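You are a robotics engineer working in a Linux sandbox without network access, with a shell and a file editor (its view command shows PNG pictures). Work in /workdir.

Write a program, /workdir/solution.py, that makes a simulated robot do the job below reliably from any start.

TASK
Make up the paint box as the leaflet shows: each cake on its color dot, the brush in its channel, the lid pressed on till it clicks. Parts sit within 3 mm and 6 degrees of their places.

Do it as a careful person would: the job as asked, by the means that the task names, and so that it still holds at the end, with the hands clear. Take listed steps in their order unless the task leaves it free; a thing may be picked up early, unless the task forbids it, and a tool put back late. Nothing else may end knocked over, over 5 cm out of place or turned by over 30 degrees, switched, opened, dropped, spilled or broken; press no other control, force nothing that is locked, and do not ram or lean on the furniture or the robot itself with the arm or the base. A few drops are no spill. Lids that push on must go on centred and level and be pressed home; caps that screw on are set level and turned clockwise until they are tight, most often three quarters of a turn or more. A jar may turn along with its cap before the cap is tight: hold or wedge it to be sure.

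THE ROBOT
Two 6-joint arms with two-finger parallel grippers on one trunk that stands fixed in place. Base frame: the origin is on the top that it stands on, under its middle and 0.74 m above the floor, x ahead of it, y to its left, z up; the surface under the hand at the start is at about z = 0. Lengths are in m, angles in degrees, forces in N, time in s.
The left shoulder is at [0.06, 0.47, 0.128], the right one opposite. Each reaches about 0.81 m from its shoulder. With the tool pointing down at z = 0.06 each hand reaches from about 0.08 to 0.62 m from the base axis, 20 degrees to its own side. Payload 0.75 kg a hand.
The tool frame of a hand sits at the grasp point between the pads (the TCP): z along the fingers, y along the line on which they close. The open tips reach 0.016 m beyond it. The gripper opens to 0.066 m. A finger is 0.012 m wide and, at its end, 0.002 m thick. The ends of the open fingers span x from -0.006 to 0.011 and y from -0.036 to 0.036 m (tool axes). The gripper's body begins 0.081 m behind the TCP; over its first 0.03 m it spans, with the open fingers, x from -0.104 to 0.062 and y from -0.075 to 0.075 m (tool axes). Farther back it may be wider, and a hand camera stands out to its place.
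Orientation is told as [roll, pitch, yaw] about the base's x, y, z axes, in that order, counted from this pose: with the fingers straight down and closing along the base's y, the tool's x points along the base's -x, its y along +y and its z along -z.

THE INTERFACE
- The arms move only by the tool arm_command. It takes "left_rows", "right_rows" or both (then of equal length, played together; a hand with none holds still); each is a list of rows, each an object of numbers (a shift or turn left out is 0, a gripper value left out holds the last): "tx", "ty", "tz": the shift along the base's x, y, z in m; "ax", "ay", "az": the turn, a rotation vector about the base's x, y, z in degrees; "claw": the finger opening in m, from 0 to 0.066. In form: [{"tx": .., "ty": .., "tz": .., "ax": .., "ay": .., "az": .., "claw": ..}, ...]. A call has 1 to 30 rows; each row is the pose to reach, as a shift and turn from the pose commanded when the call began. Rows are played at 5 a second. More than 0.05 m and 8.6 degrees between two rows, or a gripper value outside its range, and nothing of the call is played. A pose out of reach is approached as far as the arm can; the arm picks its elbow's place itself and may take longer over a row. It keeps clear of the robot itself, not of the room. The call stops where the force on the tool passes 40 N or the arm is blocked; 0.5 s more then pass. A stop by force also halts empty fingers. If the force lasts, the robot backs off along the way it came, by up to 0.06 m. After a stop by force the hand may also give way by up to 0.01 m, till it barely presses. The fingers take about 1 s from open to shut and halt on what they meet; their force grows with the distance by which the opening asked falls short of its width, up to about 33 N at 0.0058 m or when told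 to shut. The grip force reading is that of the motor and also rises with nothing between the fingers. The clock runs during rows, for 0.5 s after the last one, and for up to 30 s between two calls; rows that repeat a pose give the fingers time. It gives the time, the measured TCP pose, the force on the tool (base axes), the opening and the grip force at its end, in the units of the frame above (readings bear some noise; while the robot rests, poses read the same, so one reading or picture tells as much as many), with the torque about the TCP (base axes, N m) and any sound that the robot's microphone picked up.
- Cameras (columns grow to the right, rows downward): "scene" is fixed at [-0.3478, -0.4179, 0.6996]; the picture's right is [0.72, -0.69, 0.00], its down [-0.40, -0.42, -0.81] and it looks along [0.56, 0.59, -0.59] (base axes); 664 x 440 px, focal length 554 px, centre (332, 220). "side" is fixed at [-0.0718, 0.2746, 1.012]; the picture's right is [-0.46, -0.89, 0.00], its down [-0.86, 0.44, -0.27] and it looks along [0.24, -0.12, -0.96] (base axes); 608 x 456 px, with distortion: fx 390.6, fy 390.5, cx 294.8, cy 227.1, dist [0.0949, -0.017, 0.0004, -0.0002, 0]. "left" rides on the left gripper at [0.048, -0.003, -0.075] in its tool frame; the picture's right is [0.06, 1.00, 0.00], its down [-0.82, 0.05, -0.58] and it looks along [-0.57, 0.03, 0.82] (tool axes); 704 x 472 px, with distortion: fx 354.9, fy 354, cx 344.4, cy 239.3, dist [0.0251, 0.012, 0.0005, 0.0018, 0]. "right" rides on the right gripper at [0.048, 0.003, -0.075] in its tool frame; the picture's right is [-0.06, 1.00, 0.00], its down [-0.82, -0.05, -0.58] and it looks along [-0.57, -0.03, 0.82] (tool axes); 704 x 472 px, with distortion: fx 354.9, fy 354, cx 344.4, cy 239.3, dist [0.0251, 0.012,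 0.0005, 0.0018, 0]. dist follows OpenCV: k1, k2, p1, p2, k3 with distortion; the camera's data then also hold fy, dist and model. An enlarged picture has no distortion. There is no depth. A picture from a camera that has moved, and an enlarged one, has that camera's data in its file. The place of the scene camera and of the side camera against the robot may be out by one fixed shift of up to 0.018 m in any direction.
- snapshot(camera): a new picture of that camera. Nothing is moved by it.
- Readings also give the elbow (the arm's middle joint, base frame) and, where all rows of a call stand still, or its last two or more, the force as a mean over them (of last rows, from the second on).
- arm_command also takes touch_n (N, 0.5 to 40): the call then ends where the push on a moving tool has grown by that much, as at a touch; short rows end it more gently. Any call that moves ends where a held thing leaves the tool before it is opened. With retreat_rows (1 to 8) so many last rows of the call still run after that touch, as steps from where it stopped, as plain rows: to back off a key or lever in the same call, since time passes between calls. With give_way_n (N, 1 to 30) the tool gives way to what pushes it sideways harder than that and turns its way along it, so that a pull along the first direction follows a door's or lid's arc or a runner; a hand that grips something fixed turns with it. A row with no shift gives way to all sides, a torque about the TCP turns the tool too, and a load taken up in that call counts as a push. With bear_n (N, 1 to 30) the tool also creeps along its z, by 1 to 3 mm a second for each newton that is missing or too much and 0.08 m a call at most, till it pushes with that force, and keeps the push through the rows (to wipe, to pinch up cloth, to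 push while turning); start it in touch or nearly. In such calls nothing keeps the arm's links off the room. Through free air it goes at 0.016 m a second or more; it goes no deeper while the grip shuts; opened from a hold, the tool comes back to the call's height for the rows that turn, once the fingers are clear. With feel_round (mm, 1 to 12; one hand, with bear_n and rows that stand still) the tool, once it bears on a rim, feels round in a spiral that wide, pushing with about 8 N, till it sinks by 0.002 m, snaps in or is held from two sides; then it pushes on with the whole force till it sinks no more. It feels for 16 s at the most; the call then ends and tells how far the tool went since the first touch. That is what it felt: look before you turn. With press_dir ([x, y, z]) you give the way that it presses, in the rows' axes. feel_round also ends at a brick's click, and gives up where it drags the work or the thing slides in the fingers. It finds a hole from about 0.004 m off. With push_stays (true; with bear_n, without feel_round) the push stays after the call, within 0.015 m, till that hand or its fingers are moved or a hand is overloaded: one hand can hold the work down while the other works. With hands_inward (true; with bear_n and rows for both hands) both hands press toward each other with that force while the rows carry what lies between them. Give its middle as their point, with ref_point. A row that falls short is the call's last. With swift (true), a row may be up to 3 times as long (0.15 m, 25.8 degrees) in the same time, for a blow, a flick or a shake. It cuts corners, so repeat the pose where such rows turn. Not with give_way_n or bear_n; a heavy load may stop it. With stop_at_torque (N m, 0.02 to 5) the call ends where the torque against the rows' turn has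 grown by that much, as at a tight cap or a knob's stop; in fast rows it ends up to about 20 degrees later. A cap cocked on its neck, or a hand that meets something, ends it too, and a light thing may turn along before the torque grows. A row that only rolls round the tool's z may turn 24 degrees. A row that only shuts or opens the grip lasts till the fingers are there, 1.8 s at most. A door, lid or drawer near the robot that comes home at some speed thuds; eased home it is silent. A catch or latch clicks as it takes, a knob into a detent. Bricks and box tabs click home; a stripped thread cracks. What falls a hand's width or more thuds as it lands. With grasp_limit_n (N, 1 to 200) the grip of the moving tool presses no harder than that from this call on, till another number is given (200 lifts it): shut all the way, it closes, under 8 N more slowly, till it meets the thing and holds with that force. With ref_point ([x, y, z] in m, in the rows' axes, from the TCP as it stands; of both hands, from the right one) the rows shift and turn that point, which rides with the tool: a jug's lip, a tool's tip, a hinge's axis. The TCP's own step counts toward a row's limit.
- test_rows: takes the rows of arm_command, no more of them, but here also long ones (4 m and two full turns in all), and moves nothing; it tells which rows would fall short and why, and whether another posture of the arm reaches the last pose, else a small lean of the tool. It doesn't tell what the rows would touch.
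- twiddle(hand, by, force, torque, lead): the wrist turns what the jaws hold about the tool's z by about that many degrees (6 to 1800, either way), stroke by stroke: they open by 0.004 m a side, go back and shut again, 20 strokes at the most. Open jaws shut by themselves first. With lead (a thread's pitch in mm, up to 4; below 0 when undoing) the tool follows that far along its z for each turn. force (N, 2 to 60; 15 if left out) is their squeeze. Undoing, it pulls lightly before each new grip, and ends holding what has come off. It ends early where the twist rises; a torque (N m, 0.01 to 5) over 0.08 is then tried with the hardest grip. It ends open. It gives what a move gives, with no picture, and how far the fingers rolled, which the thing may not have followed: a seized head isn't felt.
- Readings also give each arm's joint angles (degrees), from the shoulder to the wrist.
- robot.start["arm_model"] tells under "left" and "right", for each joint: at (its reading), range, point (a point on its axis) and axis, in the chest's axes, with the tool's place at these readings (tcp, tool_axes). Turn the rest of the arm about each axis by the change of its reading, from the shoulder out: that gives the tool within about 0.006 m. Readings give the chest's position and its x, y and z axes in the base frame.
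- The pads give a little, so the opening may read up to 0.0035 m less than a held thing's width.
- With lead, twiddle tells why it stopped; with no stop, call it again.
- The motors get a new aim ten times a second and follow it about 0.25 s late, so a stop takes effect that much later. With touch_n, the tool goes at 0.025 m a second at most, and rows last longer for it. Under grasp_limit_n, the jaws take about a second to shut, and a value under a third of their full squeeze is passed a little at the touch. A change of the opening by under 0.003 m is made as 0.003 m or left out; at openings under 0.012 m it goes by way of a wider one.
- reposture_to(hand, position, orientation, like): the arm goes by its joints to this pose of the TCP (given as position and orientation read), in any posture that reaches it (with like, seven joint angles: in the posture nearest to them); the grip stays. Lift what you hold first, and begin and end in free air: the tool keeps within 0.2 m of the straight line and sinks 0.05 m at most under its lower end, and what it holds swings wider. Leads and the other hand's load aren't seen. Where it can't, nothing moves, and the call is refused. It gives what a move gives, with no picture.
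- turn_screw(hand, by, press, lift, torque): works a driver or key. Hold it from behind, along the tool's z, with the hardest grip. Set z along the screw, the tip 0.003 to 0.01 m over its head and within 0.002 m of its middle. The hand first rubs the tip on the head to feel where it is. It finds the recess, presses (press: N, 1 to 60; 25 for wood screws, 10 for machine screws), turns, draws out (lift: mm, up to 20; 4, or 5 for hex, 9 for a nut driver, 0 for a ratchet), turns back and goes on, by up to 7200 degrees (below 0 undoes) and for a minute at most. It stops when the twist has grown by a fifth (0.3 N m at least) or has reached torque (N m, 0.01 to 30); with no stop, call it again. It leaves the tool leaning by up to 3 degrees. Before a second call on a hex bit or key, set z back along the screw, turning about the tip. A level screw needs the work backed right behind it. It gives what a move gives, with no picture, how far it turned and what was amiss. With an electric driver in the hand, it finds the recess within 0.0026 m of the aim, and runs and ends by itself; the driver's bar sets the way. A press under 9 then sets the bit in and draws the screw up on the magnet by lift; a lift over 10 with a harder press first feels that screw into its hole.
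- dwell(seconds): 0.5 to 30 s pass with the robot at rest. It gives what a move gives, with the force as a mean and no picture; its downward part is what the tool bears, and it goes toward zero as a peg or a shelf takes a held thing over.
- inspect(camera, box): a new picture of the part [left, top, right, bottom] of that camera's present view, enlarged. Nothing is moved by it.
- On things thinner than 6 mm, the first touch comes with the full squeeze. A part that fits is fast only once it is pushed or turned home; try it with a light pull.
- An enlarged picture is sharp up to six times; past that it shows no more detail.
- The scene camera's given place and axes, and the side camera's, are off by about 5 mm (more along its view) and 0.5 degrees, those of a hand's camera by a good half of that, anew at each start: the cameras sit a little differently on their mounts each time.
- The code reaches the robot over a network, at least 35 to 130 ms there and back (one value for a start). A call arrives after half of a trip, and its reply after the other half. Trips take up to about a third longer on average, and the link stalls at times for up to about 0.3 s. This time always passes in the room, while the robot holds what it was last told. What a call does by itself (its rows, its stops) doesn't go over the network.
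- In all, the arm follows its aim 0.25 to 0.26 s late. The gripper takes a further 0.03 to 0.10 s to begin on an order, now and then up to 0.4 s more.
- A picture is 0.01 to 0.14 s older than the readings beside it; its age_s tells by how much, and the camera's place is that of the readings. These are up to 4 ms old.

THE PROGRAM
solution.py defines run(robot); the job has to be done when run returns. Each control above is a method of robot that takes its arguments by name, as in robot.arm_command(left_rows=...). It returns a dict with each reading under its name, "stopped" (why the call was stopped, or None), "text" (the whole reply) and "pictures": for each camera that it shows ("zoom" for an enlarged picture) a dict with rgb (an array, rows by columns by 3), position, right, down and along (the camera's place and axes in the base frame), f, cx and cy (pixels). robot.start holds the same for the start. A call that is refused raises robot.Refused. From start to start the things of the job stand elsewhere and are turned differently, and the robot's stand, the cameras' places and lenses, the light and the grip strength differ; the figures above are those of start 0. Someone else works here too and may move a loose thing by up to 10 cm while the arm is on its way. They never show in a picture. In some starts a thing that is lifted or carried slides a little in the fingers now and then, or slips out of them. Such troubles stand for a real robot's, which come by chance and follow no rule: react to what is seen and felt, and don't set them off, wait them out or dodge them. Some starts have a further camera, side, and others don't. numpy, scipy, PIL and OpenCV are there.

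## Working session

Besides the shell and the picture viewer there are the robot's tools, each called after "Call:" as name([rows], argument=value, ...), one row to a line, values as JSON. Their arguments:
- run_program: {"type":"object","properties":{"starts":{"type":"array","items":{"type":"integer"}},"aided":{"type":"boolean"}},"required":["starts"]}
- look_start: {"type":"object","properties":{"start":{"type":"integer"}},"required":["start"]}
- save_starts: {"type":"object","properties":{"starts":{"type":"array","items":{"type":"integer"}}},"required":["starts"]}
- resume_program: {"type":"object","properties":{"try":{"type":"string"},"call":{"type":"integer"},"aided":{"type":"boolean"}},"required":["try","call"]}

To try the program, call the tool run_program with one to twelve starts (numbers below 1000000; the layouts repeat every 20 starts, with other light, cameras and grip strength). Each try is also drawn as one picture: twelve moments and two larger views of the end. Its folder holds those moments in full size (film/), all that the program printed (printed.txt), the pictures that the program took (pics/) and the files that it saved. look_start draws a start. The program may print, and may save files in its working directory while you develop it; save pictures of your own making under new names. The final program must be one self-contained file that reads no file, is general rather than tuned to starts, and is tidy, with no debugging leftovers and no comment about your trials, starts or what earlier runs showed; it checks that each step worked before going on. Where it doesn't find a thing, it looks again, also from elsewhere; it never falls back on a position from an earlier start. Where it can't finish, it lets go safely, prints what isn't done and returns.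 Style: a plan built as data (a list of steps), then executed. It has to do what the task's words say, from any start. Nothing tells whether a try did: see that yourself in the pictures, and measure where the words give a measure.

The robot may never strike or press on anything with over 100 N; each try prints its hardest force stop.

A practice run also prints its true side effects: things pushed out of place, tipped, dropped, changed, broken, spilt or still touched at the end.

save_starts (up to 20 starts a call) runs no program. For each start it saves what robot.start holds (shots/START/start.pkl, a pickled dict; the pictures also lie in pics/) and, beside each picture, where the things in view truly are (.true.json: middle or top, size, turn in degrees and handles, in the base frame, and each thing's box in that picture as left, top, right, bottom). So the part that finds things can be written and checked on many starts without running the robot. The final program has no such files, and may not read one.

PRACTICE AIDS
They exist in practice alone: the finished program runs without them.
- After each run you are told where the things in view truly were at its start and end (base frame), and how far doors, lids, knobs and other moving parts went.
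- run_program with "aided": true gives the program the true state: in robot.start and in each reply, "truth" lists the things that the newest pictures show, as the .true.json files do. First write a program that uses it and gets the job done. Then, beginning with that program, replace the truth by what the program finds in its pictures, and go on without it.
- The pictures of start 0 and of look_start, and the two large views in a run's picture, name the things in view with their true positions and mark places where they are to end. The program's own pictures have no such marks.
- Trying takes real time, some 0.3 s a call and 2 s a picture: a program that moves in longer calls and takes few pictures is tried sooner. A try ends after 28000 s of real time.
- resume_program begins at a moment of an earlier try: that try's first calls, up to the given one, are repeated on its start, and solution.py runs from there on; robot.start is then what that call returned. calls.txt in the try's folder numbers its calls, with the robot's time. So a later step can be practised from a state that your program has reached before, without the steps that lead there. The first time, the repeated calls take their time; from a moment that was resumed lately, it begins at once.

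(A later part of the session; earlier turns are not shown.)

```bash
cd /workdir && cat src/ee_long.py src/f_room.py src/g_bench.py
```

```text
# ------------------------------------------------------------------ the brush and the lid

# The brush's frame lies in its middle, with y toward the end of the handle.
HANDLE = np.array([[-53.0, 4.5], [48.0, 4.5], [88.0, 2.4], [91.0, 1.0]])        # y and radius
BRUSH_HALF = np.array([4.5, 91.0, 4.5])
FROM_RED = (-0.82, 0.41, 0.41)
# The lid's frame lies in the middle of its top, with the label toward -x and -y.
LID_HALF = np.array([29.0, 136.5, 8.5])
LID_LINES = np.array([26.9, 134.5])
LABEL, LABEL_HALF = np.array([-18.3, -70.0, 0.0]), np.array([6.35, 55.0])
FROM_PURPLE = (-0.3, 0.9, -0.4)


def brush_edges(view, pose):
    sight = unit(carry(inv(pose), view.eye[:3, 3]) * (1, 0, 1))
    across = np.cross(Y, sight)
    rows = [Edges.line(Y * (first + 2) + out * thick, Y * last + out * thin, out, FROM_RED, int((last - first) / 3))
            for (first, thick), (last, thin) in zip(HANDLE[:2], HANDLE[1:3]) for out in (across, -across)]
    for y, radius, out in ((HANDLE[0, 0], 3.6, -Y), (HANDLE[-1, 0], 0.0, Y)):
        middle = Y * y + sight * radius
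        rows.append(Edges.line(middle - across * 1.2, middle + across * 1.2, out, FROM_RED, 8))
    edges = Edges(rows, ratios=True)
    return edges.only(view.shows(carry(pose, edges.points), 4))


def lid_edges(view, pose):
    rows = []
    for middle, half, sign, counts in ((np.zeros(3), LID_LINES + 1, 1, (12, 45)), (np.zeros(3), LID_LINES - 1, -1, (12, 45)),
                                       (LABEL, LABEL_HALF, 1, (8, 16))):
        for (axis, way, across), side in itertools.product(((0, X, Y), (1, Y, X)), (-1, 1)):
            centre, span = middle + across * side * half[1 - axis], way * (half[axis] - 2)
            rows.append(Edges.line(centre - span, centre + span, across * side * sign, FROM_PURPLE, counts[axis]))
    edges = Edges(rows, ratios=True)
    return edges.only(view.shows(carry(pose, edges.points), 4))


def spot_brush(view):
    """The brush's pose in a view that shows the whole of it, and the share of its edges that agree."""
    fits = [(None, 0.0)]
    for height in (22.0, 13.0, 30.0):
        marks = [(tinted(view.hsv, "red") & (view.hsv[..., 2] > 0.15), along(Y * -72, Y * 72, 72))]
        middle, votes = locate(view, height, marks, range(-88, 92, 4))
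        for yaw in (0, 180) if votes > 0.75 else ():
            guess = middle @ frame(rotation=turn(Z * yaw)) @ frame(Y * -HANDLE[[0, -1], 0].mean())
            pose, share = track([view], brush_edges, guess, [4, 4, 4, 0.5, 0.01, 3], (6, 4, 2, 1, 0.6), 6)
            fits.append((pose, share * view.shows(carry(pose, HANDLE[[0, -1], :1] * Y)).all()))
    return best_fit(fits)


def spot_lid(view):
    """The lid's pose in a view that shows the whole of it, and the share of its edges that agree."""
    def end_edges(view, pose):
        edges = lid_edges(view, pose)
        return edges.only(np.abs(edges.points[:, 1]) > LID_LINES[1] - 1.5)

    red, green, blue = np.moveaxis(toned(view.rgb), 2, 0)
    corners = np.c_[SIGNS[[0, 2, 6, 4], :2] * LID_LINES, np.zeros(4)]
    lines = [along(a, b, int(norm(b - a) / 6) + 8) for a, b in zip(corners, np.roll(corners, 1, 0))]
    label = [along(LABEL + (x, -55, 0), LABEL + (x, 55, 0), 18) for x in (-1, 5)]
    marks = [((np.minimum(red, blue) - green > 6) & (view.fingers == 0), np.vstack(lines + label))]
    best = (None, 0.0)
    for height in (26.0, 34.0, 42.0, 18.0):             # on the board, leaning on the cakes, on them, on the table
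        level, votes = locate(view, height, marks)
        for roll, pitch in ((0, 0), (14, 0), (-14, 0), (0, 4), (0, -4)) if votes > 0.3 else ():
            pose, share = track([view], lid_edges, level @ nudge((0, 0, 0, pitch, roll, 0)), [4, 4, 4, 2, 3, 3],
                                (8, 6, 4, 2, 1, 0.6), 4)
            hits = view.seek(end_edges(view, pose), pose, 3, 4)
            ends = (np.abs(hits.misfit(pose)) < 1.2).sum() / max(hits.sought, 32)
            best = best_fit([best, (pose, min(share, ends + 0.1))])
            if best[1] > 0.88:
                return best
    return best


EDGES = {"brush": brush_edges, "lid": lid_edges}


# ------------------------------------------------------------------ keeping clear

BOARD_HALF = np.array([110.0, 300.0, BOARD / 2])


def hand_points(opening):
    """Points on the hand's outside, in the tip frame."""
    fingers = [(x, side * (opening / 2 + y), -up)
               for up in (0, 4, 8, 13, 20, 28, 38, 50, 62, 75) for side in (-1, 1)
               for x in (-5 - 0.33 * up, 0, 5 + 0.2 * up) for y in (0.09 * up, 1.5 + 0.45 * up)]
    body = itertools.product((-107, -50, 0, 59), (-75, 0, 75), (-97, -127))
    camera = itertools.product((30, 62), (-22, 22), (-84,))
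    wrist = itertools.product((-45, 45), (-45, 45), (-170, -220))
    return np.array([*fingers, *body, *camera, *wrist], float)


def clearance(tips, opening, boxes, load=None):
    """The least room that the hand has at some poses; its upper parts are given a wider berth."""
    points = hand_points(opening)
    points = points if load is None else np.vstack([points, load])
    berth = np.tile(0.06 * np.clip(-points[:, 2], 0, 100), len(tips))
    points = np.vstack([carry(tip, points) for tip in tips])
    return min((box_distance(points, *box) - berth).min() for box in boxes)


def backed(pose, distance):
    """A tip pose drawn back along the fingers."""
    return pose @ frame((0, 0, -distance))


def lean_of(tip):
    return angle(-tip[:3, 2], Z)


def gate(arm, pose, height, room):
    """A pose above this one, drawn away from the leaflet, the trunk and the shoulder by up to `room`."""
    place = np.array([np.clip(pose[0, 3], 130 + room, 460 - room), pose[1, 3], height])
    outward = (place - arm.pivots[0]) * (1, 1, 0)
    return frame(place + unit(outward) * (np.clip(norm(outward), 190 + room, 640 - room) - norm(outward)), pose[:3, :3])


def travel(arm, goal, boxes, load=None, **options):
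    """Go to a pose by the first of several routes that keeps clear of the room and of the robot."""
    start, routes = arm.tip, []
    wanted = min(9, *(clearance([pose], arm.opening, boxes, load) - 2 for pose in (start, goal)))
    for rise, room in ((0, 0), (25, 0), (40, 70), (70, 100), (110, 120), (160, 130)):
        gates = [gate(arm, pose, max(start[2, 3], goal[2, 3]) + rise, room) for pose in (start, goal)]
        stops = [pose for pose in gates if rise and arm.posture(pose) is not None] + [goal]
        path = arm.route(stops, 20)
        spare = clearance([arm.tip_at(joints) for joints in path], arm.opening, boxes, load) - wanted
        if spare > -4 and arm.permits(path):
            routes.append((spare, stops))
            if spare >= 0:
                break
    if not routes:
        raise Trouble(f"the {arm.name} hand has no clear way to {goal[:3, 3].round()}")
    arm.go(*max(routes, key=lambda route: route[0])[1], **options)


def best_pose(arm, choices, opening, boxes, depths=(0,), room=3.0, onward=lambda pose: ()):
    """The cheapest of some (cost, tip pose) that the arm can take, and go onward from.

    Lack of room, at the pose and drawn back by the `depths`, counts as a cost too.
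    """
    best = (math.inf, None)
    for cost, pose in sorted(choices, key=lambda choice: choice[0]):
        if cost >= best[0]:
            break
        tips = [backed(pose, depth) for depth in depths]
        width = opening(pose) if callable(opening) else opening
        cost += max(room - clearance(tips, width, boxes), 0) ** 2
        if cost < best[0] and arm.allows(*tips[::-1], *onward(pose)):
            best = cost, pose
    if best[1] is None:
        raise Trouble(f"the {arm.name} hand can't get there")
    return best[1]


def cake_grasps(cake):
    """Ways to take a cake, with their costs.  Best is by its ends, square to its top."""
    for axis, sign in itertools.product(range(3), (-1, 1)):
        closing = cake[:3, axis] * sign
        slope = math.degrees(math.asin(np.clip(closing[2], -1, 1)))
        if abs(slope) > 50:
            continue
        level = unit(closing * (1, 1, 0))
        for skew, roll in itertools.product((0, -8, 8, -16, 16, -24, 24), range(-45, 46, 5)):
            tip = hand_pose(cake[:3, 3], heading(level) - 90, np.cross(level, Z) * (slope + skew))
            tip = tip @ frame(rotation=turn(Y * roll))
            up = cake[:3, np.abs(cake[2, :3] * (np.arange(3) != axis)).argmax()]
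            up = up * np.sign(up[2])
            rise = np.abs(up @ cake[:3, :3]) @ CAKE_HALF - 7 + 4 * abs(up @ tip[:3, 0])
            tip[:3, 3] += up * rise
            askew = angle(-tip[:3, 2], cake[:3, 2] * np.sign(cake[2, 2]))
            if axis == 0 and askew < 18:
                cost = (askew / 8) ** 2 / 2
            elif tilt_of(cake) < 58:
                cost = 4.0 + (askew / 40) ** 2
            else:
                cost = 4.0 + (askew / 40) ** 2 + 30 * (abs(closing @ cake[:3, 2]) > 0.9)
            yield cost + (skew / 9) ** 2 + (lean_of(tip) / 28) ** 2, tip


def layings(spot, grip):
    """Ways to lay a held cake on a spot, with their costs.  Let go at a tilt, it falls flat."""
    for flip, yaw, roll in itertools.product((0, 180), (0, 180), range(-60, 61, 5)):
        flat = spot @ frame(rotation=turn(Z * yaw) @ turn(X * flip)) @ inv(grip)
        tip = moved(flat, spin=flat[:3, 1] * roll)
        cake = tip @ grip
        tip[:3, 3] += spot[:3, 3] + Z * (depth_below(cake) - CAKE_HALF[2]) - cake[:3, 3]
        if lean_of(tip) < 52:
            yield (roll / 22) ** 2 + (lean_of(tip) / 30) ** 2 + 0.1 * tip[0, 0], tip


# ------------------------------------------------------------------ the bench

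# Where the case, the brush and the lid are laid out on the board, and the brush's rests.
LAID_OUT = {"case": frame((-25, 0, BOARD / 2)), "brush": frame((-95, 0, 17.0)), "lid": frame((66, 0, 21.5))}
RESTS, REST_HALF = [frame((-95, y, 10.5)) for y in (-45, 45)], np.array([11.0, 5.0, 6.0])
TO_LID_MIDDLE = frame(-Z * LID_HALF[2])
AREA = np.array([*itertools.product(range(-240, 181, 20), range(-440, 441, 20), [5.0])])    # where cakes may lie


class Bench:
    """The two arms, and what is known of the things before them."""

    def __init__(self, robot):
        self.arms = {name: Arm(robot, name) for name in ("left", "right")}
        self.active = None          # the arm that is at work
        self.held = None            # the name of the part in its fingers, and its pose in the tip frame
        self.case = self.board = None
        self.parts = {}             # brush and lid: their poses
        self.cakes = {}             # the loose cakes' poses, by colour
        self.sightings = {}         # the patches in which they were last seen
        self.misread = []           # colours and places that turned out not to be cakes
        self.filled = {}            # the seated cakes' poses in the case, by colour
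        self.shut = False           # whether the lid has clicked
        self.unseen = np.ones(len(AREA))
        self.open_views = {}        # for each arm, a whole picture with the fingers open

    # -- the room

    def part(self, name):
        return self.parts.get(name, self.board @ LAID_OUT[name])

    def note(self, name, pose):
        (self.cakes if name in COLOURS else self.parts)[name] = pose

    def boxes(self, *without):
        """Everything that the hand has to keep clear of, as poses and half sizes."""
        board = self.board
        boxes = {
            "table": (frame((0, 0, -500)), np.array([2000, 2000, 500.0])),
            "board": (board, BOARD_HALF),
            "leaflet": (board @ frame((130, 0, -BOARD / 2), turn(Y * 26.5)) @ frame((200, 0, 0)),
                        np.array([200, 900, 400.0])),
            "clutter": (board @ frame((0, -640, 0)), np.array([300, 260, 52.0])),
            "case": (self.case, np.r_[WALL_HALF + 1, RIM]),
            "lid": (self.part("lid") @ TO_LID_MIDDLE, LID_HALF),
            "brush": (self.part("brush"), BRUSH_HALF),
            **{number: (board @ rest, REST_HALF) for number, rest in enumerate(RESTS)},
            **{name: (frame(arm.pivots[0] * (1, 1, 0)), np.array([90, 90, 50.0])) for name, arm in self.arms.items()},
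            **{colour: (pose, CAKE_HALF) for colour, pose in self.cakes.items()},
            **{colour: (self.case @ pose, CAKE_HALF) for colour, pose in self.filled.items()},
        }
        return [box for name, box in boxes.items() if name not in without]

    def floors_at(self, place):
        """The heights at which a cake may rest near a place, the highest last."""
        if box_distance(place[None], self.case, np.r_[CASE_HALF, 99])[0] < 15:
            return np.array([0, FLOOR, RIM, FLOOR + 2 * CAKE_HALF[2]]) + BOARD
        if box_distance(place[None], self.part("lid"), LID_HALF + Z * 99)[0] < 15:
            return np.array([0, BOARD, BOARD + 2 * LID_HALF[2]])
        return np.array([0, BOARD])

    def by_nearness(self, place):
        """Both arms, the one nearer to a place first."""
        return sorted(self.arms.values(), key=lambda arm: norm((place - arm.pivots[0])[:2]))

    def park(self, arm):
        goal = hand_pose((230, arm.side * 370, 200))
        if self.board is None:
            arm.go(goal)
        else:
            travel(arm, goal, self.boxes(), claw=WIDE)

    def use(self, arm):
        """Give this arm the bench to itself."""
        if self.active is not arm:
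            for other in self.arms.values():
                if other is not arm:
                    self.park(other)
            self.active = arm
        return arm

    def view_from(self, arm, pose, points=None, margin=0.0):
        travel(self.use(arm), pose, self.boxes(), hold=2, claw=WIDE)
        return arm.look(points, margin)

    def overviews(self, place):
        """Views of a place from above, then of its surroundings, by either arm."""
        for shift in (0 * X, X * 60, X * -60, Y * 90, Y * -90):
            for arm in map(self.use, self.by_nearness(place)):
                poses = (viewing(place + shift, distance, 0, Y * lean + X * -arm.side * roll)
                         for distance in (130, 170) for lean in (0, -10, -20, 15) for roll in (0, 15))
                pose = next((pose for pose in poses if clearance([pose], WIDE, self.boxes()) > 8 and arm.allows(pose)), None)
                if pose is not None:
                    yield self.view_from(arm, pose)

    # -- the case, the brush and the lid

    def calibrate(self, name):
        """Find the case, and fit the arm's kinematics and its camera's seat to pictures of it."""
        arm = self.use(self.arms[name])
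        side = arm.side
        for x, y in ((250, 130), (210, 60), (290, 180), (170, 150)):
            arm.go(hand_pose((x, side * y, 190)), hold=2)
            views = [arm.look()]
            if dots := find_dots(views[0]):
                break
        else:
            raise Trouble("the case wasn't found")
        case = case_from_dots(views[0], dots)
        target = np.array([case[0, 3] + 7, side * np.clip(side * case[1, 3] + 40, 50, 120), 12])
        for distance, yaw, lean, shift in (
                (70, 0, (0, 0, 0), 0), (80, 80, (0, 0, 0), -20), (130, 0, (0, 14, 0), 10),
                (110, -45, (0, -14, 0), 10), (120, -90, (-20, 0, 0), 0), (110, -90, (12, 0, 0), 40),
                (50, -90, (0, 0, 0), 40)):
            goal = viewing(target + Y * side * shift, distance, side * yaw, np.multiply(lean, (side, 1, 1)))
            if arm.posture(goal) is not None:
                arm.go(goal, hold=2)
                views.append(arm.look())
        fingers = fit_fingers(arm, views)
        case, error = fit_arm(arm, views, case)
        say(arm.name, "calibrated", fingers, error)
        if fingers < 0.5 or error > 1.5:
            raise Trouble(f"the {arm.name} arm's pictures of the case don't agree")
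        if self.case is None:
            self.case, self.board = case, case @ inv(LAID_OUT["case"])
        arm.base = self.case @ inv(case) @ arm.base
        self.open_views[name] = views[0]

    def screens(self):
        """The loose things that may hide some of the case."""
        return [(self.part("brush"), BRUSH_HALF + 1), *((pose, CAKE_HALF + 1) for pose in self.cakes.values())]

    def follow_case(self, view, others=()):
        """Bring the case's pose up to date from a view; it slides easily."""
        case, share = fit_case(view, self.case, self.filled, [*others, *self.screens()])
        say("  case", gap(case, self.case), share)
        if share < 0.55:
            raise Trouble("the case isn't where it was")
        self.case = case

    def find_case(self):
        """Look at the whole case from above.  Returns that view."""
        for view in self.overviews(self.case[:3, 3]):
            case, share = fit_case(view, self.case, self.filled, self.screens())
            if share < 0.8:
                case, share = best_fit([(case, share), spot_case(view, self.filled)])
            say("  find case", gap(case, self.case), share)
            if share > 0.6:
                self.case = case
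                return view
        raise Trouble("the case wasn't found")

    def find_part(self, name):
        """Look for the brush or the lid.  Returns the view in which it was found."""
        for count, view in enumerate(self.overviews(self.part(name)[:3, 3])):
            pose, share = {"brush": spot_brush, "lid": spot_lid}[name](view)
            say("  find", name, None if pose is None else gap(pose, np.eye(4)), share)
            if share > max(0.8 - 0.05 * count, 0.6) and abs(pose[2, 1]) < 0.2:
                self.parts[name] = pose
                return view
        raise Trouble(f"the {name} wasn't found")

    # -- looking for cakes

    def scan(self, view):
        """Note the loose cakes that a view shows."""
        for colour in set(COLOURS) - set(self.filled):
            fits = []
            for blob in find_blobs(view, colour):
                x, y, _ = carry(inv(self.board), blob.place)
                if -280 < x < 215 and abs(y) < 560 and not any(
                        colour == other and norm(blob.place - place) < 15 for other, place in self.misread):
                    pose, score = fit_cake([blob], colour, self.floors_at(blob.place))
                    on_case = box_distance(blob.place[None], self.case, np.r_[CASE_HALF, 99])[0] < 0
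                    blob.merit = score + min(blob.sharpness, 15) / 60 - 0.3 * (on_case and colour == "white") \
                        - max(abs(y) - 380, 0) / 400
                    fits.append((blob.merit, blob, pose))
            if fits:
                merit, blob, pose = max(fits, key=lambda fit: fit[0])
                if merit > (self.sightings[colour].merit if colour in self.sightings else 0.6):
                    self.sightings[colour], self.cakes[colour] = blob, pose

    def sweep(self, arm, interest):
        """Views of an arm's half of the bench, each covering as much of interest as there is left."""
        cells = carry(self.board, AREA)
        poses = [hand_pose((x, self.board[1, 3] + arm.side * y, 205), arm.side * yaw, Y * lean)
                 for x, y, yaw, lean in itertools.product(range(190, 400, 40), range(60, 420, 70),
                                                          (0, 60, -60, 120, -120), (0, 15))]
        local = np.array([carry(inv(pose), cells) for pose in poses])
        view = self.open_views[arm.name]
        sights = view.shows(carry(view.tip, local.reshape(-1, 3)), 28).reshape(len(poses), -1)
        sights &= norm(local - arm.mount[:3, 3], axis=2) < 400
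        interest = interest * (arm.side * AREA[:, 1] > -40)
        for _ in poses:
            gains = sights @ interest
            best = gains.argmax()
            if gains[best] < 1:
                return
            if clearance([poses[best]], WIDE, self.boxes()) > 10 and self.use(arm).allows(poses[best]):
                yield self.view_from(arm, poses[best])
                interest = interest * (1 - 0.9 * sights[best])
                self.unseen *= 1 - 0.9 * sights[best]
            sights[best] = False

    def survey(self, name):
        on_board = np.exp(-(box_distance(AREA, np.eye(4), BOARD_HALF).clip(0) / 50) ** 2)
        for view in itertools.islice(self.sweep(self.arms[name], on_board), 4):
            self.scan(view)

    def search(self, colour, near=None):
        """Look round till the cake shows: near a place, where no picture has been yet, then anywhere."""
        self.forget(colour)
        arms, rounds = list(self.arms.values()), [(self.unseen, 3), (np.ones(len(AREA)), 7)]
        if near is not None:
            arms = self.by_nearness(near)
            distances = norm((carry(self.board, AREA) - near)[:, :2], axis=1)
            rounds.insert(0, (4 * np.exp(-(distances / 80) ** 2), 3))
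        for (interest, count), arm in itertools.product(rounds, arms):
            for view in itertools.islice(self.sweep(arm, interest), count):
                self.scan(view)
                if colour in self.cakes:
                    return
        self.misread.clear()
        raise Trouble(f"the {colour} cake wasn't found")

    def forget(self, colour):
        self.sightings.pop(colour, None)
        self.cakes.pop(colour, None)

    def see_cake(self, arm, colour, earlier, known=False):
        """Fit the cake to a fresh close picture, together with earlier patches that still hold."""
        place = self.cakes[colour][:3, 3]
        view = arm.look(place, 42)
        for height, trim in ((BOARD + 4, 1), (place[2], DOT_RADIUS + 0.5), (BOARD + 22, DOT_RADIUS + 0.5)):
            blobs = [blob for blob in find_blobs(view, colour, height, trim) if norm((blob.place - place)[:2]) < 40]
            if blobs:
                break
        if not blobs and known:
            blobs = blob_by_edges(view, self.cakes[colour], colour)
        if not blobs:
            return None
        blob = min(blobs, key=lambda blob: norm(blob.place - place))
        floors = self.floors_at(blob.place)
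        pose, score = fit_cake([*earlier, blob], colour, floors)
        if earlier and score < 0.65:
            pose, score = best_fit([(pose, score), fit_cake([blob], colour, floors)])
        say("  see", colour, pose[:3, 3], "tilt", tilt_of(pose), "score", score)
        if score < 0.5:
            return None
        self.cakes[colour] = pose
        return blob

    def in_case(self, view):
        """A view with the camera's pose told in the case's frame."""
        view = copy.copy(view)
        view.eye = inv(self.case) @ view.eye
        return view

    def check_seat(self, colour, at_hand=True):
        """Look at a well along the case and across it.  Returns whether its cake lies flat in it."""
        arm, views = self.active, []
        self.filled.pop(colour, None)
        for bearing in (-90 * arm.side, 0):
            seat = self.case @ well(colour)
            self.cakes[colour] = seat
            if views or not at_hand:
                poses = [((yaw / 30) ** 2 + (lean / 20) ** 2, viewing(seat[:3, 3], 45, bearing + yaw, X * -arm.side * lean))
                         for yaw in (0, 30, -30, 180) for lean in (0, 12, 24)]
                travel(arm, best_pose(arm, poses, WIDE, self.boxes(), room=8), self.boxes(), hold=2, claw=WIDE)
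            view = arm.look(seat[:3, 3] - X * 7, 48)
            self.follow_case(view, [(seat, CAKE_HALF + 2)])
            views.append(self.in_case(view))
        others = [(pose, CAKE_HALF) for pose in self.filled.values()]
        fits = []
        for x, y in itertools.product((0, -1, 1), repeat=2):
            guess = well(colour) @ frame((2 * x, 2 * y, 2.5 * bool(x or y)), turn(np.array([14 * y, -9 * x, 0]) / (1 + abs(x * y))))
            fits.append(track(views, lambda v, p: cake_top_edges(v, p, colour, others), guess,
                              [1, 1, 1, 2, 2, 1.5], (2, 1.2, 0.7, 0.5), 4))
        pose, share = best_fit(fits)
        off = gap(pose, well(colour))
        say("  SEATED?", colour, off, share)
        if share < (0.55 if any(top_is_tinted(view, pose, colour) for view in views) else 0.85):
            self.forget(colour)
            raise Trouble(f"the {colour} cake isn't seen at its well")
        self.cakes[colour] = self.case @ pose
        if np.abs(off[:3]).max() < 1.5 and tilt_of(pose) < 6.5:
            self.forget(colour)
            self.filled[colour] = frame(well(colour)[:3, 3] + off[:3] * (1, 1, 0), turn(Z * off[5]))
        return colour in self.filled
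```

```bash
cd /workdir && cat src/h_cakes.py src/i_brush.py
```

```text
# ------------------------------------------------------------------ placing the cakes

CARRY = 52.0            # height of the fingertips while a part is carried
SQUEEZE = 25            # N
TILT = (12.0, 8.0)      # of a cake as it goes into its well: about its length and about its width
INSET = 2.6             # of its low corner from the well's walls


def take(bench, name, grasp, width, spare, squeeze=SQUEEZE):
    """Come down on a part and close the fingers.  Returns the tip's pose as they closed."""
    arm = bench.active
    for rise in (0, 2, 4):
        arm.go(moved(grasp, Z * 15), claw=width + spare)
        arm.settle(grasp, 1.8)
        arm.lower(moved(grasp, Z * rise))
        arm.settle(grasp, 1.5, tries=2)
        say("  grasp off", gap(grasp, arm.tip), "lean", lean_of(grasp), "reach", norm((grasp[:3, 3] - arm.pivots[0])[:2]))
        if arm.off(grasp)[2] > -2.4:
            break
        arm.go(moved(grasp, Z * 32))
    tip = arm.tip
    opening = arm.grip(0, grasp_limit_n=squeeze)
    say("  held", opening)
    if not width - 4 < opening < width + 2.5:
        arm.grip(width + spare)
        raise Trouble(f"the fingers closed to {opening:.0f} mm on the {name}")
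    return tip


def study_cake(bench, colour):
    """Look closely at a cake.  Returns a grasp for it, with the hand drawn back from there."""
    arm, place = bench.active, bench.cakes[colour][:3, 3]
    choices = [((yaw / 180) ** 2 + (norm(lean) / 15) ** 2, viewing(place, 75, yaw, lean))
               for yaw in range(-150, 181, 30) for lean in ((0, 0, 0), Y * -15, Y * -25, Y * 15, X * 15, X * -15)]
    travel(arm, best_pose(arm, choices, WIDE, bench.boxes(colour), room=10), bench.boxes(), hold=2, claw=WIDE)
    blob = bench.see_cake(arm, colour, [bench.sightings.pop(colour)] if colour in bench.sightings else [])
    if blob is None:
        bench.misread.append((colour, place))
    for _ in range(3):
        if blob is None:
            bench.search(colour, place)
            raise Trouble(f"the {colour} cake wasn't at its place any more")
        cake, grasp = bench.cakes[colour], approach_cake(bench, colour)
        blob = bench.see_cake(arm, colour, [blob], known=True)
        fresh = bench.cakes[colour]
        if blob is not None and alike(cake, fresh, 4, 8):
            return fresh @ frame(rotation=np.diag(np.sign(np.diag(cake[:3, :3].T @ fresh[:3, :3])))) @ inv(cake) @ grasp
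    raise Trouble(f"the pictures of the {colour} cake don't agree")


def approach_cake(bench, colour):
    """Choose a grasp for a cake and go to just short of it."""
    arm, cake = bench.active, bench.cakes[colour]
    present = arm.tip
    choices = [(cost + (norm(gap(pose, present)[3:]) / 400) ** 2, pose) for cost, pose in cake_grasps(cake)]
    grasp = best_pose(arm, choices, lambda pose: 2 * CAKE_HALF[np.abs(pose[:3, 1] @ cake[:3, :3]).argmax()] + 11,
                      bench.boxes(colour), (0, 15, 38), room=2.5)
    travel(arm, backed(grasp, 38), bench.boxes(), hold=2)
    return grasp


def lift_cake(bench, colour, grasp):
    arm, cake = bench.active, bench.cakes[colour]
    axis = np.abs(grasp[:3, 1] @ cake[:3, :3]).argmax()
    grip = inv(take(bench, f"{colour} cake", grasp, 2 * CAKE_HALF[axis], 11)) @ cake
    bench.held = colour, moved(grip, -Y * grip[1, 3], spin_onto(grip[:3, axis], Y * np.sign(grip[1, axis])))
    arm.go(backed(grasp, 12), moved(backed(grasp, 25), Z * max(CARRY - 20 - grasp[2, 3], 10)))
    check_grip(bench)


def check_grip(bench, view=None):
    """See how the held cake sits between the fingers."""
    arm, (colour, grip) = bench.active, bench.held
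    found, share = held_cake(view or arm.look(carry(arm.tip, grip[:3, 3]), 26), colour, grip)
    say("  grip", found[:3, 3], gap(found, grip), share)
    if arm.opening < 9 or share < 0.35:
        raise Trouble(f"the {colour} cake isn't seen between the fingers")
    bench.held = colour, found


def seat_pose(bench):
    """The tip pose that has the held cake seated in its well; None if this arm or grip won't do."""
    arm, (colour, grip) = bench.active, bench.held
    seat = bench.case @ well(colour)
    tips = [seat @ frame(rotation=np.diag(flip)) @ inv(grip)
            for flip in ((1, 1, 1), (-1, -1, 1), (1, -1, -1), (-1, 1, -1))]
    tip = max(tips, key=lambda tip: -2 * tip[2, 2] + arm.side * tip[1, 0])
    lowest = carry(inv(bench.case) @ tip, [(-5, 0, 0), (5, 0, 0)])[:, 2].min()
    within_reach = arm is bench.by_nearness(seat[:3, 3])[0] or arm.reaches(seat, -25)
    if within_reach and abs(grip[1, 0]) > 0.998 and lean_of(tip) < 20 and RIM - 0.5 < lowest < RIM + 5:
        return tip
    return None


def set_down(bench):
    """Lay the held cake flat on a free part of the board, near the arm that is to seat it."""
    arm, (colour, grip) = bench.active, bench.held
    taker = bench.by_nearness((bench.case @ well(colour))[:3, 3])[0]
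    things = bench.boxes(colour, "table", "board")
    outline = np.array([*itertools.product((-23, -11, 0, 11, 23), (-10, 0, 10), (-6, 6))])
    alike_part = {"red": (bench.part("brush"), BRUSH_HALF + 14),
                  "purple": (bench.part("lid") @ frame(LABEL), np.r_[LABEL_HALF, 0] + 20)}
    things += [alike_part[colour]] if colour in alike_part else []
    by_ends = abs(grip[1, 0]) > 0.9 and abs(grip[2, 2]) > 0.9
    spots = []
    for x, y, yaw in itertools.product(range(-90, 91, 4), range(-280, 281, 10), (0, 90)):
        spot = bench.board @ frame((x, y, BOARD / 2 + CAKE_HALF[2]), turn(Z * yaw))
        if arm.reaches(spot) and not arm.reaches(spot, 260 - REACH):
            room = min(box_distance(carry(spot, outline), *box).min() for box in things)
            stretch = max(0, *(norm((spot[:3, 3] - each.pivots[0])[:2]) - 480 for each in (arm, taker)))
            if room > (3 if by_ends else 20):
                spots.append((9 / room + min(stretch / 60, 2) + 2 * (not taker.reaches(spot))
                              + norm(gap(spot, arm.tip)[:2]) / 900, spot))
    chosen, choices = [], []
    for cost, spot in sorted(spots, key=lambda each: each[0]):
        if len(chosen) < 5 and all(norm(gap(spot, other)[:2]) > 40 for other in chosen):
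            chosen.append(spot)
            choices += [(cost + extra, tip) for extra, tip in layings(spot, grip)]
    boxes = bench.boxes(colour)
    tip = best_pose(arm, choices, arm.opening + 11, boxes, (0, 20, 38), room=2)
    say("  set down", (tip @ grip)[:3, 3], "lean", lean_of(tip), "tilt", tilt_of(tip @ grip))
    travel(arm, moved(tip, Z * 36), boxes, carry(grip, SIGNS * CAKE_HALF))
    arm.go(moved(tip, Z * 22), hold=2)
    check_grip(bench)
    arm.lower(moved(tip, Z * -0.5))
    say("  down", arm.off(tip))
    let_go(bench, 11)
    arm.go(backed(tip, 15), backed(tip, 40))


def let_go(bench, spare):
    """Open the fingers, and note where that leaves the held part."""
    arm, (name, grip) = bench.active, bench.held
    bench.note(name, arm.tip @ grip)
    bench.held = None
    arm.grip(arm.opening + spare)


def seat_cake(bench):
    """Dip one corner of the held cake into its well, slide it home against the walls and let go."""
    arm, (colour, grip) = bench.active, bench.held
    seat = well(colour)
    drift = gap(bench.case, bench.board @ LAID_OUT["case"])
    toward = np.array([1 if drift[0] < -2 else -1, arm.side])
    low = np.r_[toward, -1] * CAKE_HALF
    tilt = turn(Y * toward[0] * TILT[1]) @ turn(X * -toward[1] * TILT[0])

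    def dipped(inset, height):
        """The tip pose with the cake's low corner so far inside the well's corner and over the rim."""
        corner = np.r_[seat[:2, 3] + toward * (WELL_HALF - inset), RIM + height]
        return bench.case @ frame(corner, tilt) @ frame(-low) @ inv(bench.case @ seat) @ level

    def state():
        """The low corner's two insets and its height."""
        corner = carry(inv(bench.case) @ arm.tip, point)
        return np.r_[WELL_HALF - toward * (corner[:2] - seat[:2, 3]), corner[2] - RIM]

    level = seat_pose(bench)
    travel(arm, dipped(INSET, 30), bench.boxes(colour), carry(grip, SIGNS * CAKE_HALF))
    for _ in range(3):
        arm.go(dipped(INSET, 15), hold=2)
        view = arm.look(carry(bench.case, seat[:3, 3] - X * 7), 48)
        check_grip(bench, view)
        bench.follow_case(view, [(view.tip @ bench.held[1], CAKE_HALF)])
        level = seat_pose(bench)
        if level is None:
            return
        point = carry(inv(level) @ bench.case @ seat, low)
        say("  hover", toward, state())
        arm.settle(dipped(INSET, 0), 1.5, point, 2)
        arm.inch(dipped(INSET, 4), point)
        arm.settle(dipped(INSET, 0), 0.9, point)
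        say("  near", state())
        for depth in (3.4, 4, 5.5):
            arm.inch(dipped(INSET, -depth), point, touching=True, rows=3)
            say("  dipped", state(), arm.reply[arm.name + "_wrist_force"])
            if state()[2] < -2:
                break
        if state()[2] < -2 and slide(arm, dipped, lambda: state()[:2], point, 0.3):
            let_go(bench, 5.5)
            arm.go(moved(arm.tip, Z * 14))
            arm.go(dipped(INSET, 32), hold=2, claw=WIDE)
            return
        arm.go(moved(arm.tip, Z * 12), dipped(INSET, 28))


def slide(arm, pose_at, gaps, point, enough):
    """Slide a held part sideways till two gaps read closed, leading by more wherever it lags."""
    beyond = np.full(2, 0.8 - enough)
    for _ in range(5):
        arm.inch(pose_at(-beyond, 0), point, sink=False, touching=True)
        say("  slid", gaps(), arm.reply[arm.name + "_wrist_force"])
        if gaps().max() < enough:
            return True
        beyond = np.where(gaps() < enough, 0.2 - gaps(), beyond + np.minimum(gaps() - enough, 1.5))
    return False


def place_cake(bench, colour):
    """Bring a cake into its well, by way of the board if it needs another grip or the other arm."""
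    seat = bench.case @ well(colour)
    taker = bench.by_nearness(seat[:3, 3])[0]
    for _ in range(6):
        if colour not in bench.filled and colour not in bench.cakes:
            bench.search(colour)
        if colour in bench.cakes and alike(bench.cakes[colour], seat, 8, 25):
            bench.use(taker)
            bench.check_seat(colour, at_hand=False)
        if colour in bench.filled:
            return
        cake = bench.cakes[colour]
        bench.use(taker if taker.reaches(cake) else bench.by_nearness(cake[:3, 3])[0])
        say(colour, bench.active.name, cake[:3, 3])
        grasp = study_cake(bench, colour)
        for _ in range(3):
            lift_cake(bench, colour, grasp)
            if seat_pose(bench) is not None:
                seat_cake(bench)
            if bench.held:
                set_down(bench)
                break
            if bench.check_seat(colour):
                return
            grasp = approach_cake(bench, colour)
    raise Trouble(f"the {colour} cake won't go into its well")


def check_cakes(bench):
    """See from above that every cake is still in its well, and put right any that isn't."""
    view = bench.find_case()
    for colour in [colour for colour in bench.filled if not shows_cake(bench.in_case(view), colour, bench.filled)]:
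        say("  doubt", colour)
        bench.cakes[colour] = bench.case @ bench.filled.pop(colour)
    bench.scan(view)
    heights = {colour: pose[2, 3] for colour, pose in bench.cakes.items()}
    for colour in sorted(COLOURS, key=lambda colour: -heights.get(colour, 0)):     # one may lie on another
        place_cake(bench, colour)


# ------------------------------------------------------------------ placing the brush

BRUSH_SEAT = frame((CHANNEL, 0.6, FLOOR + BRUSH_HALF[2]))
BRUSH_LINE = along(-Y * BRUSH_HALF, Y * BRUSH_HALF, 12)


def refit(bench, name, views):
    """Fit the brush or the lid to fresh views, starting from its known pose."""
    pose, share = track(views, EDGES[name], bench.parts[name], [2, 2, 1, 1, 0.5, 1], (4, 2, 1, 0.6), 5)
    say("  refit", name, gap(pose, bench.parts[name]), share)
    if share < 0.55:
        raise Trouble(f"the {name} wasn't at its place any more")
    bench.parts[name] = pose
    return pose


def check_long_grip(bench):
    """See how the held brush or lid sits between the fingers; it can slide and swing along them."""
    arm, (name, grip) = bench.active, bench.held
    view, best = arm.look(), (None, 0.0)
    for shift, swing in itertools.product((0, -6, 6), (0, -4, 4, -8, 8)):
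        guess = view.tip @ moved(grip, X * shift, Y * swing)
        best = best_fit([best, track([view], EDGES[name], guess, [0.4, 3, 2, 2, 0.3, 0.5], (4, 2, 1, 0.6), 5)])
        if best[1] > 0.8:
            break
    say("  grip", name, gap(inv(view.tip) @ best[0], grip), best[1], arm.opening)
    if best[1] < 0.5:
        raise Trouble(f"the {name} isn't seen between the fingers")
    bench.held = name, inv(view.tip) @ best[0]
    return view


def pick_long(bench, name, grasps, targets, width, spare):
    """Take the brush or the lid by the best (cost, grasp in its frame) that also reaches the targets."""
    def squared(grasp):
        grip = inv(grasp)
        return moved(grip, -Y * grip[1, 3], spin_onto(grip[:3, 0], Y * np.sign(grip[1, 0])))

    def onward(tip):
        return [target @ inv(squared(inv(part) @ tip)) for target in targets]

    first, part = bench.find_part(name), bench.parts[name]
    boxes = bench.boxes(name)
    choices = [(cost, part @ grasp) for cost, grasp in grasps if clearance([part @ grasp], width, boxes) > -2]
    for arm in bench.by_nearness((part + bench.case)[:3, 3] / 2):
        with contextlib.suppress(Trouble):
            tip = best_pose(bench.use(arm), choices, width + spare, boxes, (0, 15, 38), 2.5, onward)
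            break
    else:
        raise Trouble(f"neither hand can bring the {name} to the case")
    grasp = inv(part) @ tip
    view = bench.view_from(arm, backed(tip, 38))
    refit(bench, name, [view])
    part = refit(bench, name, [first, view])
    bench.held = name, squared(inv(part) @ take(bench, name, part @ grasp, width, spare))
    arm.go(moved(arm.tip, Z * 12), moved(arm.tip, Z * max(CARRY - arm.tip[2, 3], 20)), pace=14, hold=2)
    check_long_grip(bench)


def place_brush(bench):
    """Lower the brush between the edges of its channel and let it drop in."""
    def set_pose(height):
        """The brush so far over the rim, rolled so that the fingers lean away from the cakes."""
        return bench.case @ moved(BRUSH_SEAT, (-0.8, 0, RIM - FLOOR + height), Y * -18)

    def over(height):
        return set_pose(height) @ inv(bench.held[1])

    if brush_is_in(bench):
        return
    grasps = [(0.5 * (yaw < 0) + ((y + 20) / 25) ** 2 + (roll / 15) ** 2 + (pitch / 15) ** 2,
               hand_pose((0, y, 0), yaw, X * pitch + Y * roll) @ frame(Z * 3))
              for yaw, y, roll, pitch in itertools.product((90, -90), (-20, 0, 20), (0, 8, 15, -15), (0, 12, -12, 24, -24))]
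    pick_long(bench, "brush", grasps, [set_pose(0), set_pose(32)], 2 * BRUSH_HALF[0], 14)
    arm = bench.active
    travel(arm, over(32), bench.boxes("brush"), carry(bench.held[1], BRUSH_LINE))
    arm.go(arm.above(over(0), 17), hold=2)
    view = check_long_grip(bench)
    bench.follow_case(view, [(view.tip @ bench.held[1], BRUSH_HALF)])
    say("  hover", gap(over(17), arm.tip))
    arm.settle(over(0), 1.2)
    arm.lower(over(0), within=0.8)
    arm.settle(over(0), 0.9)
    say("  over", gap(over(0), arm.tip))
    let_go(bench, 4.5)
    arm.go(backed(arm.tip, 14), pace=14)
    arm.go(moved(arm.tip, Z * 22))
    if not brush_is_in(bench):
        raise Trouble("the brush doesn't lie in its channel")


def brush_is_in(bench):
    """Whether the brush is seen from above to lie in its channel."""
    def plain_edges(view, pose):
        return Edges([brush_edges(view, pose).rows])

    view = bench.in_case(bench.find_case())
    pose, share = track([view], plain_edges, BRUSH_SEAT, [2, 3, 0.01, 0.01, 0.01, 1], (4, 2, 1), 5)
    off = gap(pose, BRUSH_SEAT)
    say("BRUSH", off, share)
    if share > 0.6:
        bench.parts["brush"] = bench.case @ pose
    return share > 0.6 and norm(off[:2]) < 3 and abs(off[5]) < 1.5
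```

```bash
cd /workdir && cat src/j_lid.py src/k_plan.py t4.py lib.py mont.py
```

```text
# ------------------------------------------------------------------ closing the lid

LID_SEAT = frame((0, 0, FLANGE + 2 * LID_HALF[2]))
LID_INSIDE = WALL_HALF + 0.8
LID_TILT = (4.0, 1.0)   # as it goes on: about its length and about its width
OUTSET = 2.2            # of its low corner from the case's walls


def put_lid(bench):
    """Dip one corner of the lid over the case's corner, slide it against the walls and let go."""
    def dipped(outset, height):
        """The tip pose with the lid's low corner so far outside the case's corner and over its rim."""
        corner = np.r_[toward * (WALL_HALF + outset), RIM + height]
        return bench.case @ frame(corner, tilt) @ frame(-low) @ inv(bench.held[1])

    def state():
        """The low corner's two outsets and its height."""
        corner = carry(inv(bench.case) @ arm.tip @ bench.held[1], low)
        return np.r_[toward * corner[:2] - WALL_HALF, corner[2] - RIM]

    def tilts():
        return turn_vector((inv(bench.case) @ arm.tip @ bench.held[1])[:3, :3])

    bench.find_case()
    grasps = [((pitch / 15) ** 2 + 0.1 * (yaw > 0), hand_pose((0, 0, -10), yaw, X * pitch))
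              for yaw, pitch in itertools.product((90, -90), (0, 10, -10, 20, -20, 30, -30))]
    seat = bench.case @ LID_SEAT
    pick_long(bench, "lid", grasps, [seat, moved(seat, Z * 35)], 2 * LID_HALF[0], 8)
    arm = bench.active
    toward = np.array([-1, arm.side])
    low = np.r_[toward * LID_INSIDE, -2 * LID_HALF[2]]
    tilt = turn(Y * toward[0] * LID_TILT[0]) @ turn(X * -toward[1] * LID_TILT[1])
    travel(arm, dipped(OUTSET, 30), bench.boxes("lid"), carry(bench.held[1] @ TO_LID_MIDDLE, SIGNS * LID_HALF), pace=16)
    arm.go(arm.above(dipped(OUTSET, -4), 19), hold=2)
    bench.follow_case(check_long_grip(bench))
    point = carry(bench.held[1], low * (1, 0, 1))
    say("  hover", state(), tilts())
    arm.settle(dipped(OUTSET, 0), 1.0, point)
    arm.inch(dipped(OUTSET, 4), point)
    arm.settle(dipped(OUTSET, 0), 0.8, point)
    say("  near", state(), tilts())
    arm.clicked = False
    for depth in (3.6, 4.2, 5.5):
        arm.inch(dipped(OUTSET, -depth), point, touching=True, rows=3)
        say("  dipped", state(), tilts(), arm.reply[arm.name + "_wrist_force"])
        if state()[2] < -2.4:
            break
    slide(arm, dipped, lambda: state()[:2], point, 0.0)
    bench.shut = arm.clicked
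    let_go(bench, 9)
    arm.go(backed(arm.tip, 14), backed(arm.tip, 35), pace=14)


def lid_is_on(bench):
    """Whether the lid is seen to lie level and centred on the case."""
    view = bench.find_case()
    seat = bench.case @ LID_SEAT
    lid, share = track([view], lid_edges, moved(seat, Z * 2), [3, 3, 3, 1, 4, 1], (4, 2, 1, 0.6), 4)
    off = gap(inv(bench.case) @ lid, LID_SEAT)
    say("LID", off, share)
    if share > 0.6:
        bench.parts["lid"] = lid
    return share > 0.6 and (np.abs(off - np.r_[Z * 1.5, 0, 0, 0]) < (1.5, 1.5, 2.2, 0.7, 2.5, 0.8)).all()


def press_lid(bench, y):
    """Press on the lid with the open fingers, harder by steps, till it clicks."""
    spot = bench.case @ LID_SEAT @ frame(Y * y)
    arm = bench.use(bench.by_nearness(spot[:3, 3])[0])
    tip = spot @ hand_pose((0, 0, 0), -90 * arm.side)
    travel(arm, moved(tip, Z * 30), bench.boxes(), claw=36)
    arm.clicked = False
    arm.go(arm.above(tip, 14))
    arm.lower(moved(tip, Z * 3))
    say("  press", y, gap(tip, arm.tip))
    for force in (10, 18, 24, 30):
        if arm.clicked or arm.play([arm.aim] * 10, bear_n=force):
            break
        say("  pressed", force, gap(tip, arm.tip), arm.reply[arm.name + "_wrist_force"])
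    bench.shut = arm.clicked
    arm.aim = arm.joints + arm.lead
    arm.go(moved(arm.tip, Z * 45))


def close_lid(bench):
    """Put the lid on, and press it in the middle and if need be at its ends."""
    if not bench.shut:
        put_lid(bench)
    for y in (0, 90, -90, None):
        if not lid_is_on(bench):
            raise Trouble("the lid doesn't lie level on the case")
        if bench.shut:
            return
        if y is not None:
            press_lid(bench, y)
    raise Trouble("the lid didn't click")


# ------------------------------------------------------------------ recovering

def put_back(bench):
    """Lay the held brush or lid where it was taken from."""
    arm, (name, grip) = bench.active, bench.held
    tip = bench.parts[name] @ inv(grip)
    travel(arm, moved(tip, Z * 30), bench.boxes(name))
    arm.go(moved(tip, Z * 15))
    arm.lower(tip)
    let_go(bench, 9)


def put_down_here(bench):
    """Lower the held part till it touches, and let go."""
    arm = bench.active
    with contextlib.suppress(Trouble):
        arm.go(moved(arm.tip, Z * (BOARD + 4 - arm.tip[2, 3])), pace=8, touch_n=5)
    let_go(bench, 9)


def rise(arm):
    """Lift the hand out of whatever it is near."""
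    for way in (Z, -arm.tip[:3, 2]):
        with contextlib.suppress(Trouble):
            if arm.tip[2, 3] < CARRY - 8:
                arm.go(moved(arm.tip, way * (CARRY - arm.tip[2, 3])), pace=14)


def recover(bench):
    """After trouble, get the fingers empty and clear of the work, and see where the case is."""
    arm = bench.active
    if bench.held and arm.grip(arm.claw) > 5:
        rise(arm)
        with contextlib.suppress(Trouble):
            (set_down if bench.held[0] in COLOURS else put_back)(bench)
    if bench.held and arm.grip(arm.claw) > 5:
        put_down_here(bench)
    if bench.held:
        name, grip = bench.held
        fallen = arm.tip @ grip
        bench.note(name, frame((*fallen[:2, 3], BOARD + CAKE_HALF[2]), turn(Z * heading(fallen[:3, 0]))))
        bench.held = None
    rise(arm)
    if len(bench.open_views) == len(bench.arms):
        bench.find_case()


def withdraw(bench):
    """Take both hands well clear of the box."""
    bench.park(bench.active)


# ------------------------------------------------------------------ the plan

Step = collections.namedtuple("Step", "what action arguments tries needed")

# The cakes go in from both ends toward the middle.  One that fails is tried again when all are checked.
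PLAN = [
    Step("calibrate the left arm", Bench.calibrate, ["left"], 3, True),
    Step("look over the left half", Bench.survey, ["left"], 2, False),
    Step("calibrate the right arm", Bench.calibrate, ["right"], 3, True),
    Step("look over the right half", Bench.survey, ["right"], 2, False),
    Step("find the brush", Bench.find_part, ["brush"], 1, False),
    Step("find the lid", Bench.find_part, ["lid"], 1, False),
    *[Step(f"put the {colour} cake on its dot", place_cake, [colour], 4, False)
      for colour in COLOURS[:4] + COLOURS[:3:-1]],
    Step("have every cake on its dot", check_cakes, [], 5, True),
    *[Step("lay the brush in its channel", place_brush, [], 6, True),
      Step("have every cake on its dot", check_cakes, [], 5, True)] * 2,
    Step("press the lid on till it clicks", close_lid, [], 8, True),
    Step("take the hands clear", withdraw, [], 3, True),
]


def attempt(bench, step, troubles):
    """Carry out a step, recovering and trying again after trouble.  Returns whether it was done."""
    for _ in range(step.tries):
        try:
            step.action(bench, *step.arguments)
            return True
        except troubles as trouble:
            print(f"Trying to {step.what}: {trouble}")
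            say("TROUBLE", step.what, trouble)
        with contextlib.suppress(*troubles):
            recover(bench)
    return False


def run(robot):
    bench = Bench(robot)
    troubles = (Trouble, robot.Refused, np.linalg.LinAlgError, cv2.error)
    for number, step in enumerate(PLAN):
        if not attempt(bench, step, troubles) and step.needed:
            with contextlib.suppress(*troubles):
                withdraw(bench)
            print("Not done:", "; ".join(left.what for left in PLAN[number:-1] or [step]))
            return
    print("Done: the cakes and the brush are in, and the lid has clicked shut.")
exec(open('/workdir/ds.py').read())
import sys
run,colour,first,last=sys.argv[1],sys.argv[2],int(sys.argv[3]),int(sys.argv[4]); P=np.array([float(x) for x in sys.argv[5:8]])
d,arms=load('/workdir/runs/'+run); L=d['log']; ims=[]
cy=[t for t in d['start']['truth'] if t['name']=='paint brush'][0]['centre'][1]*1000
M=L[30]['state']['board']@inv(frame((297,cy,4.5))); P=carry(M,P)
for e in L[first:last]:
    v=view(e)
    if not v.shows(P[None],10)[0]: continue
    u=v.project(P); bl=[b for b in find_blobs(v,colour) if norm((b.place-P)[:2])<25]
    s=''.join(' %s sharp %.1f score %.2f'%(np.round(b.place),b.sharpness,fit_cake([b],colour)[1]) for b in bl)
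    print(e['i'],e['h'],np.round(u),'scale %.1f'%v.scale(P),s)
    im=cv2.imread(e['file']); r=int(45*v.scale(P)); im=cv2.copyMakeBorder(im,r,r,r,r,0)[int(u[1]):int(u[1])+2*r,int(u[0]):int(u[0])+2*r]
    im=cv2.resize(im,(300,300),interpolation=cv2.INTER_CUBIC); cv2.putText(im,str(e['i']),(5,20),0,.7,(0,0,255),2); ims.append(im)
    if len(ims)==10: break
mont(ims,sys.argv[8],5,(300,300))
import glob,pickle,os
for _f in sorted(glob.glob('/workdir/src/*.py')): exec(compile(open(_f).read(),_f,'exec'))
np.set_printoptions(precision=2,suppress=True,linewidth=200)
class Fake:
    def __init__(s,start): s.start=start
def mkview(arm,p,opening):
    arm.note(camera_pose(p)@inv(arm.told_mount)); tip=arm.tip
    if 'dist' in p:
        c=np.array([p['cx']-.5,p['cy']-.5]); K=np.array([[p['f'],0,c[0]],[0,p['fy'],c[1]],[0,0,1]]); K2=K.copy(); K2[1,1]=p['f']
        p=dict(p,rgb=cv2.undistort(p['rgb'],K,np.array(p['dist']),None,K2))
    return View(p,arm.joints.copy(),tip@arm.mount,tip,opening)
def bgr(v): return np.clip(v.rgb[...,::-1],0,255).astype(np.uint8).copy()
def dotsat(im,px,col=(0,0,255),r=1.2):
    for u in np.clip(px,-3000,3000): cv2.circle(im,tuple(int(a) for a in u*16),int(r*16),col,-1,16,4)
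import cv2,sys,numpy as np
def mont(files,out,cols=3,size=(664,440),label=True):
    ims=[]
    for f in files:
        im=cv2.imread(f) if isinstance(f,str) else f
        im=cv2.resize(im,size,interpolation=cv2.INTER_AREA if im.shape[1]>size[0] else cv2.INTER_CUBIC)
        if label and isinstance(f,str): cv2.putText(im,f.split('/')[-1][:-4],(3,14),0,0.5,(0,255,255),1)
        ims.append(im)
    while len(ims)%cols: ims.append(ims[0]*0)
    cv2.imwrite(out,np.vstack([np.hstack(ims[i:i+cols]) for i in range(0,len(ims),cols)]))
if __name__=='__main__':
    cols=int(sys.argv[2]); w=int(sys.argv[3])
    mont(sys.argv[4:],sys.argv[1],cols,(w,w*2//3))
```

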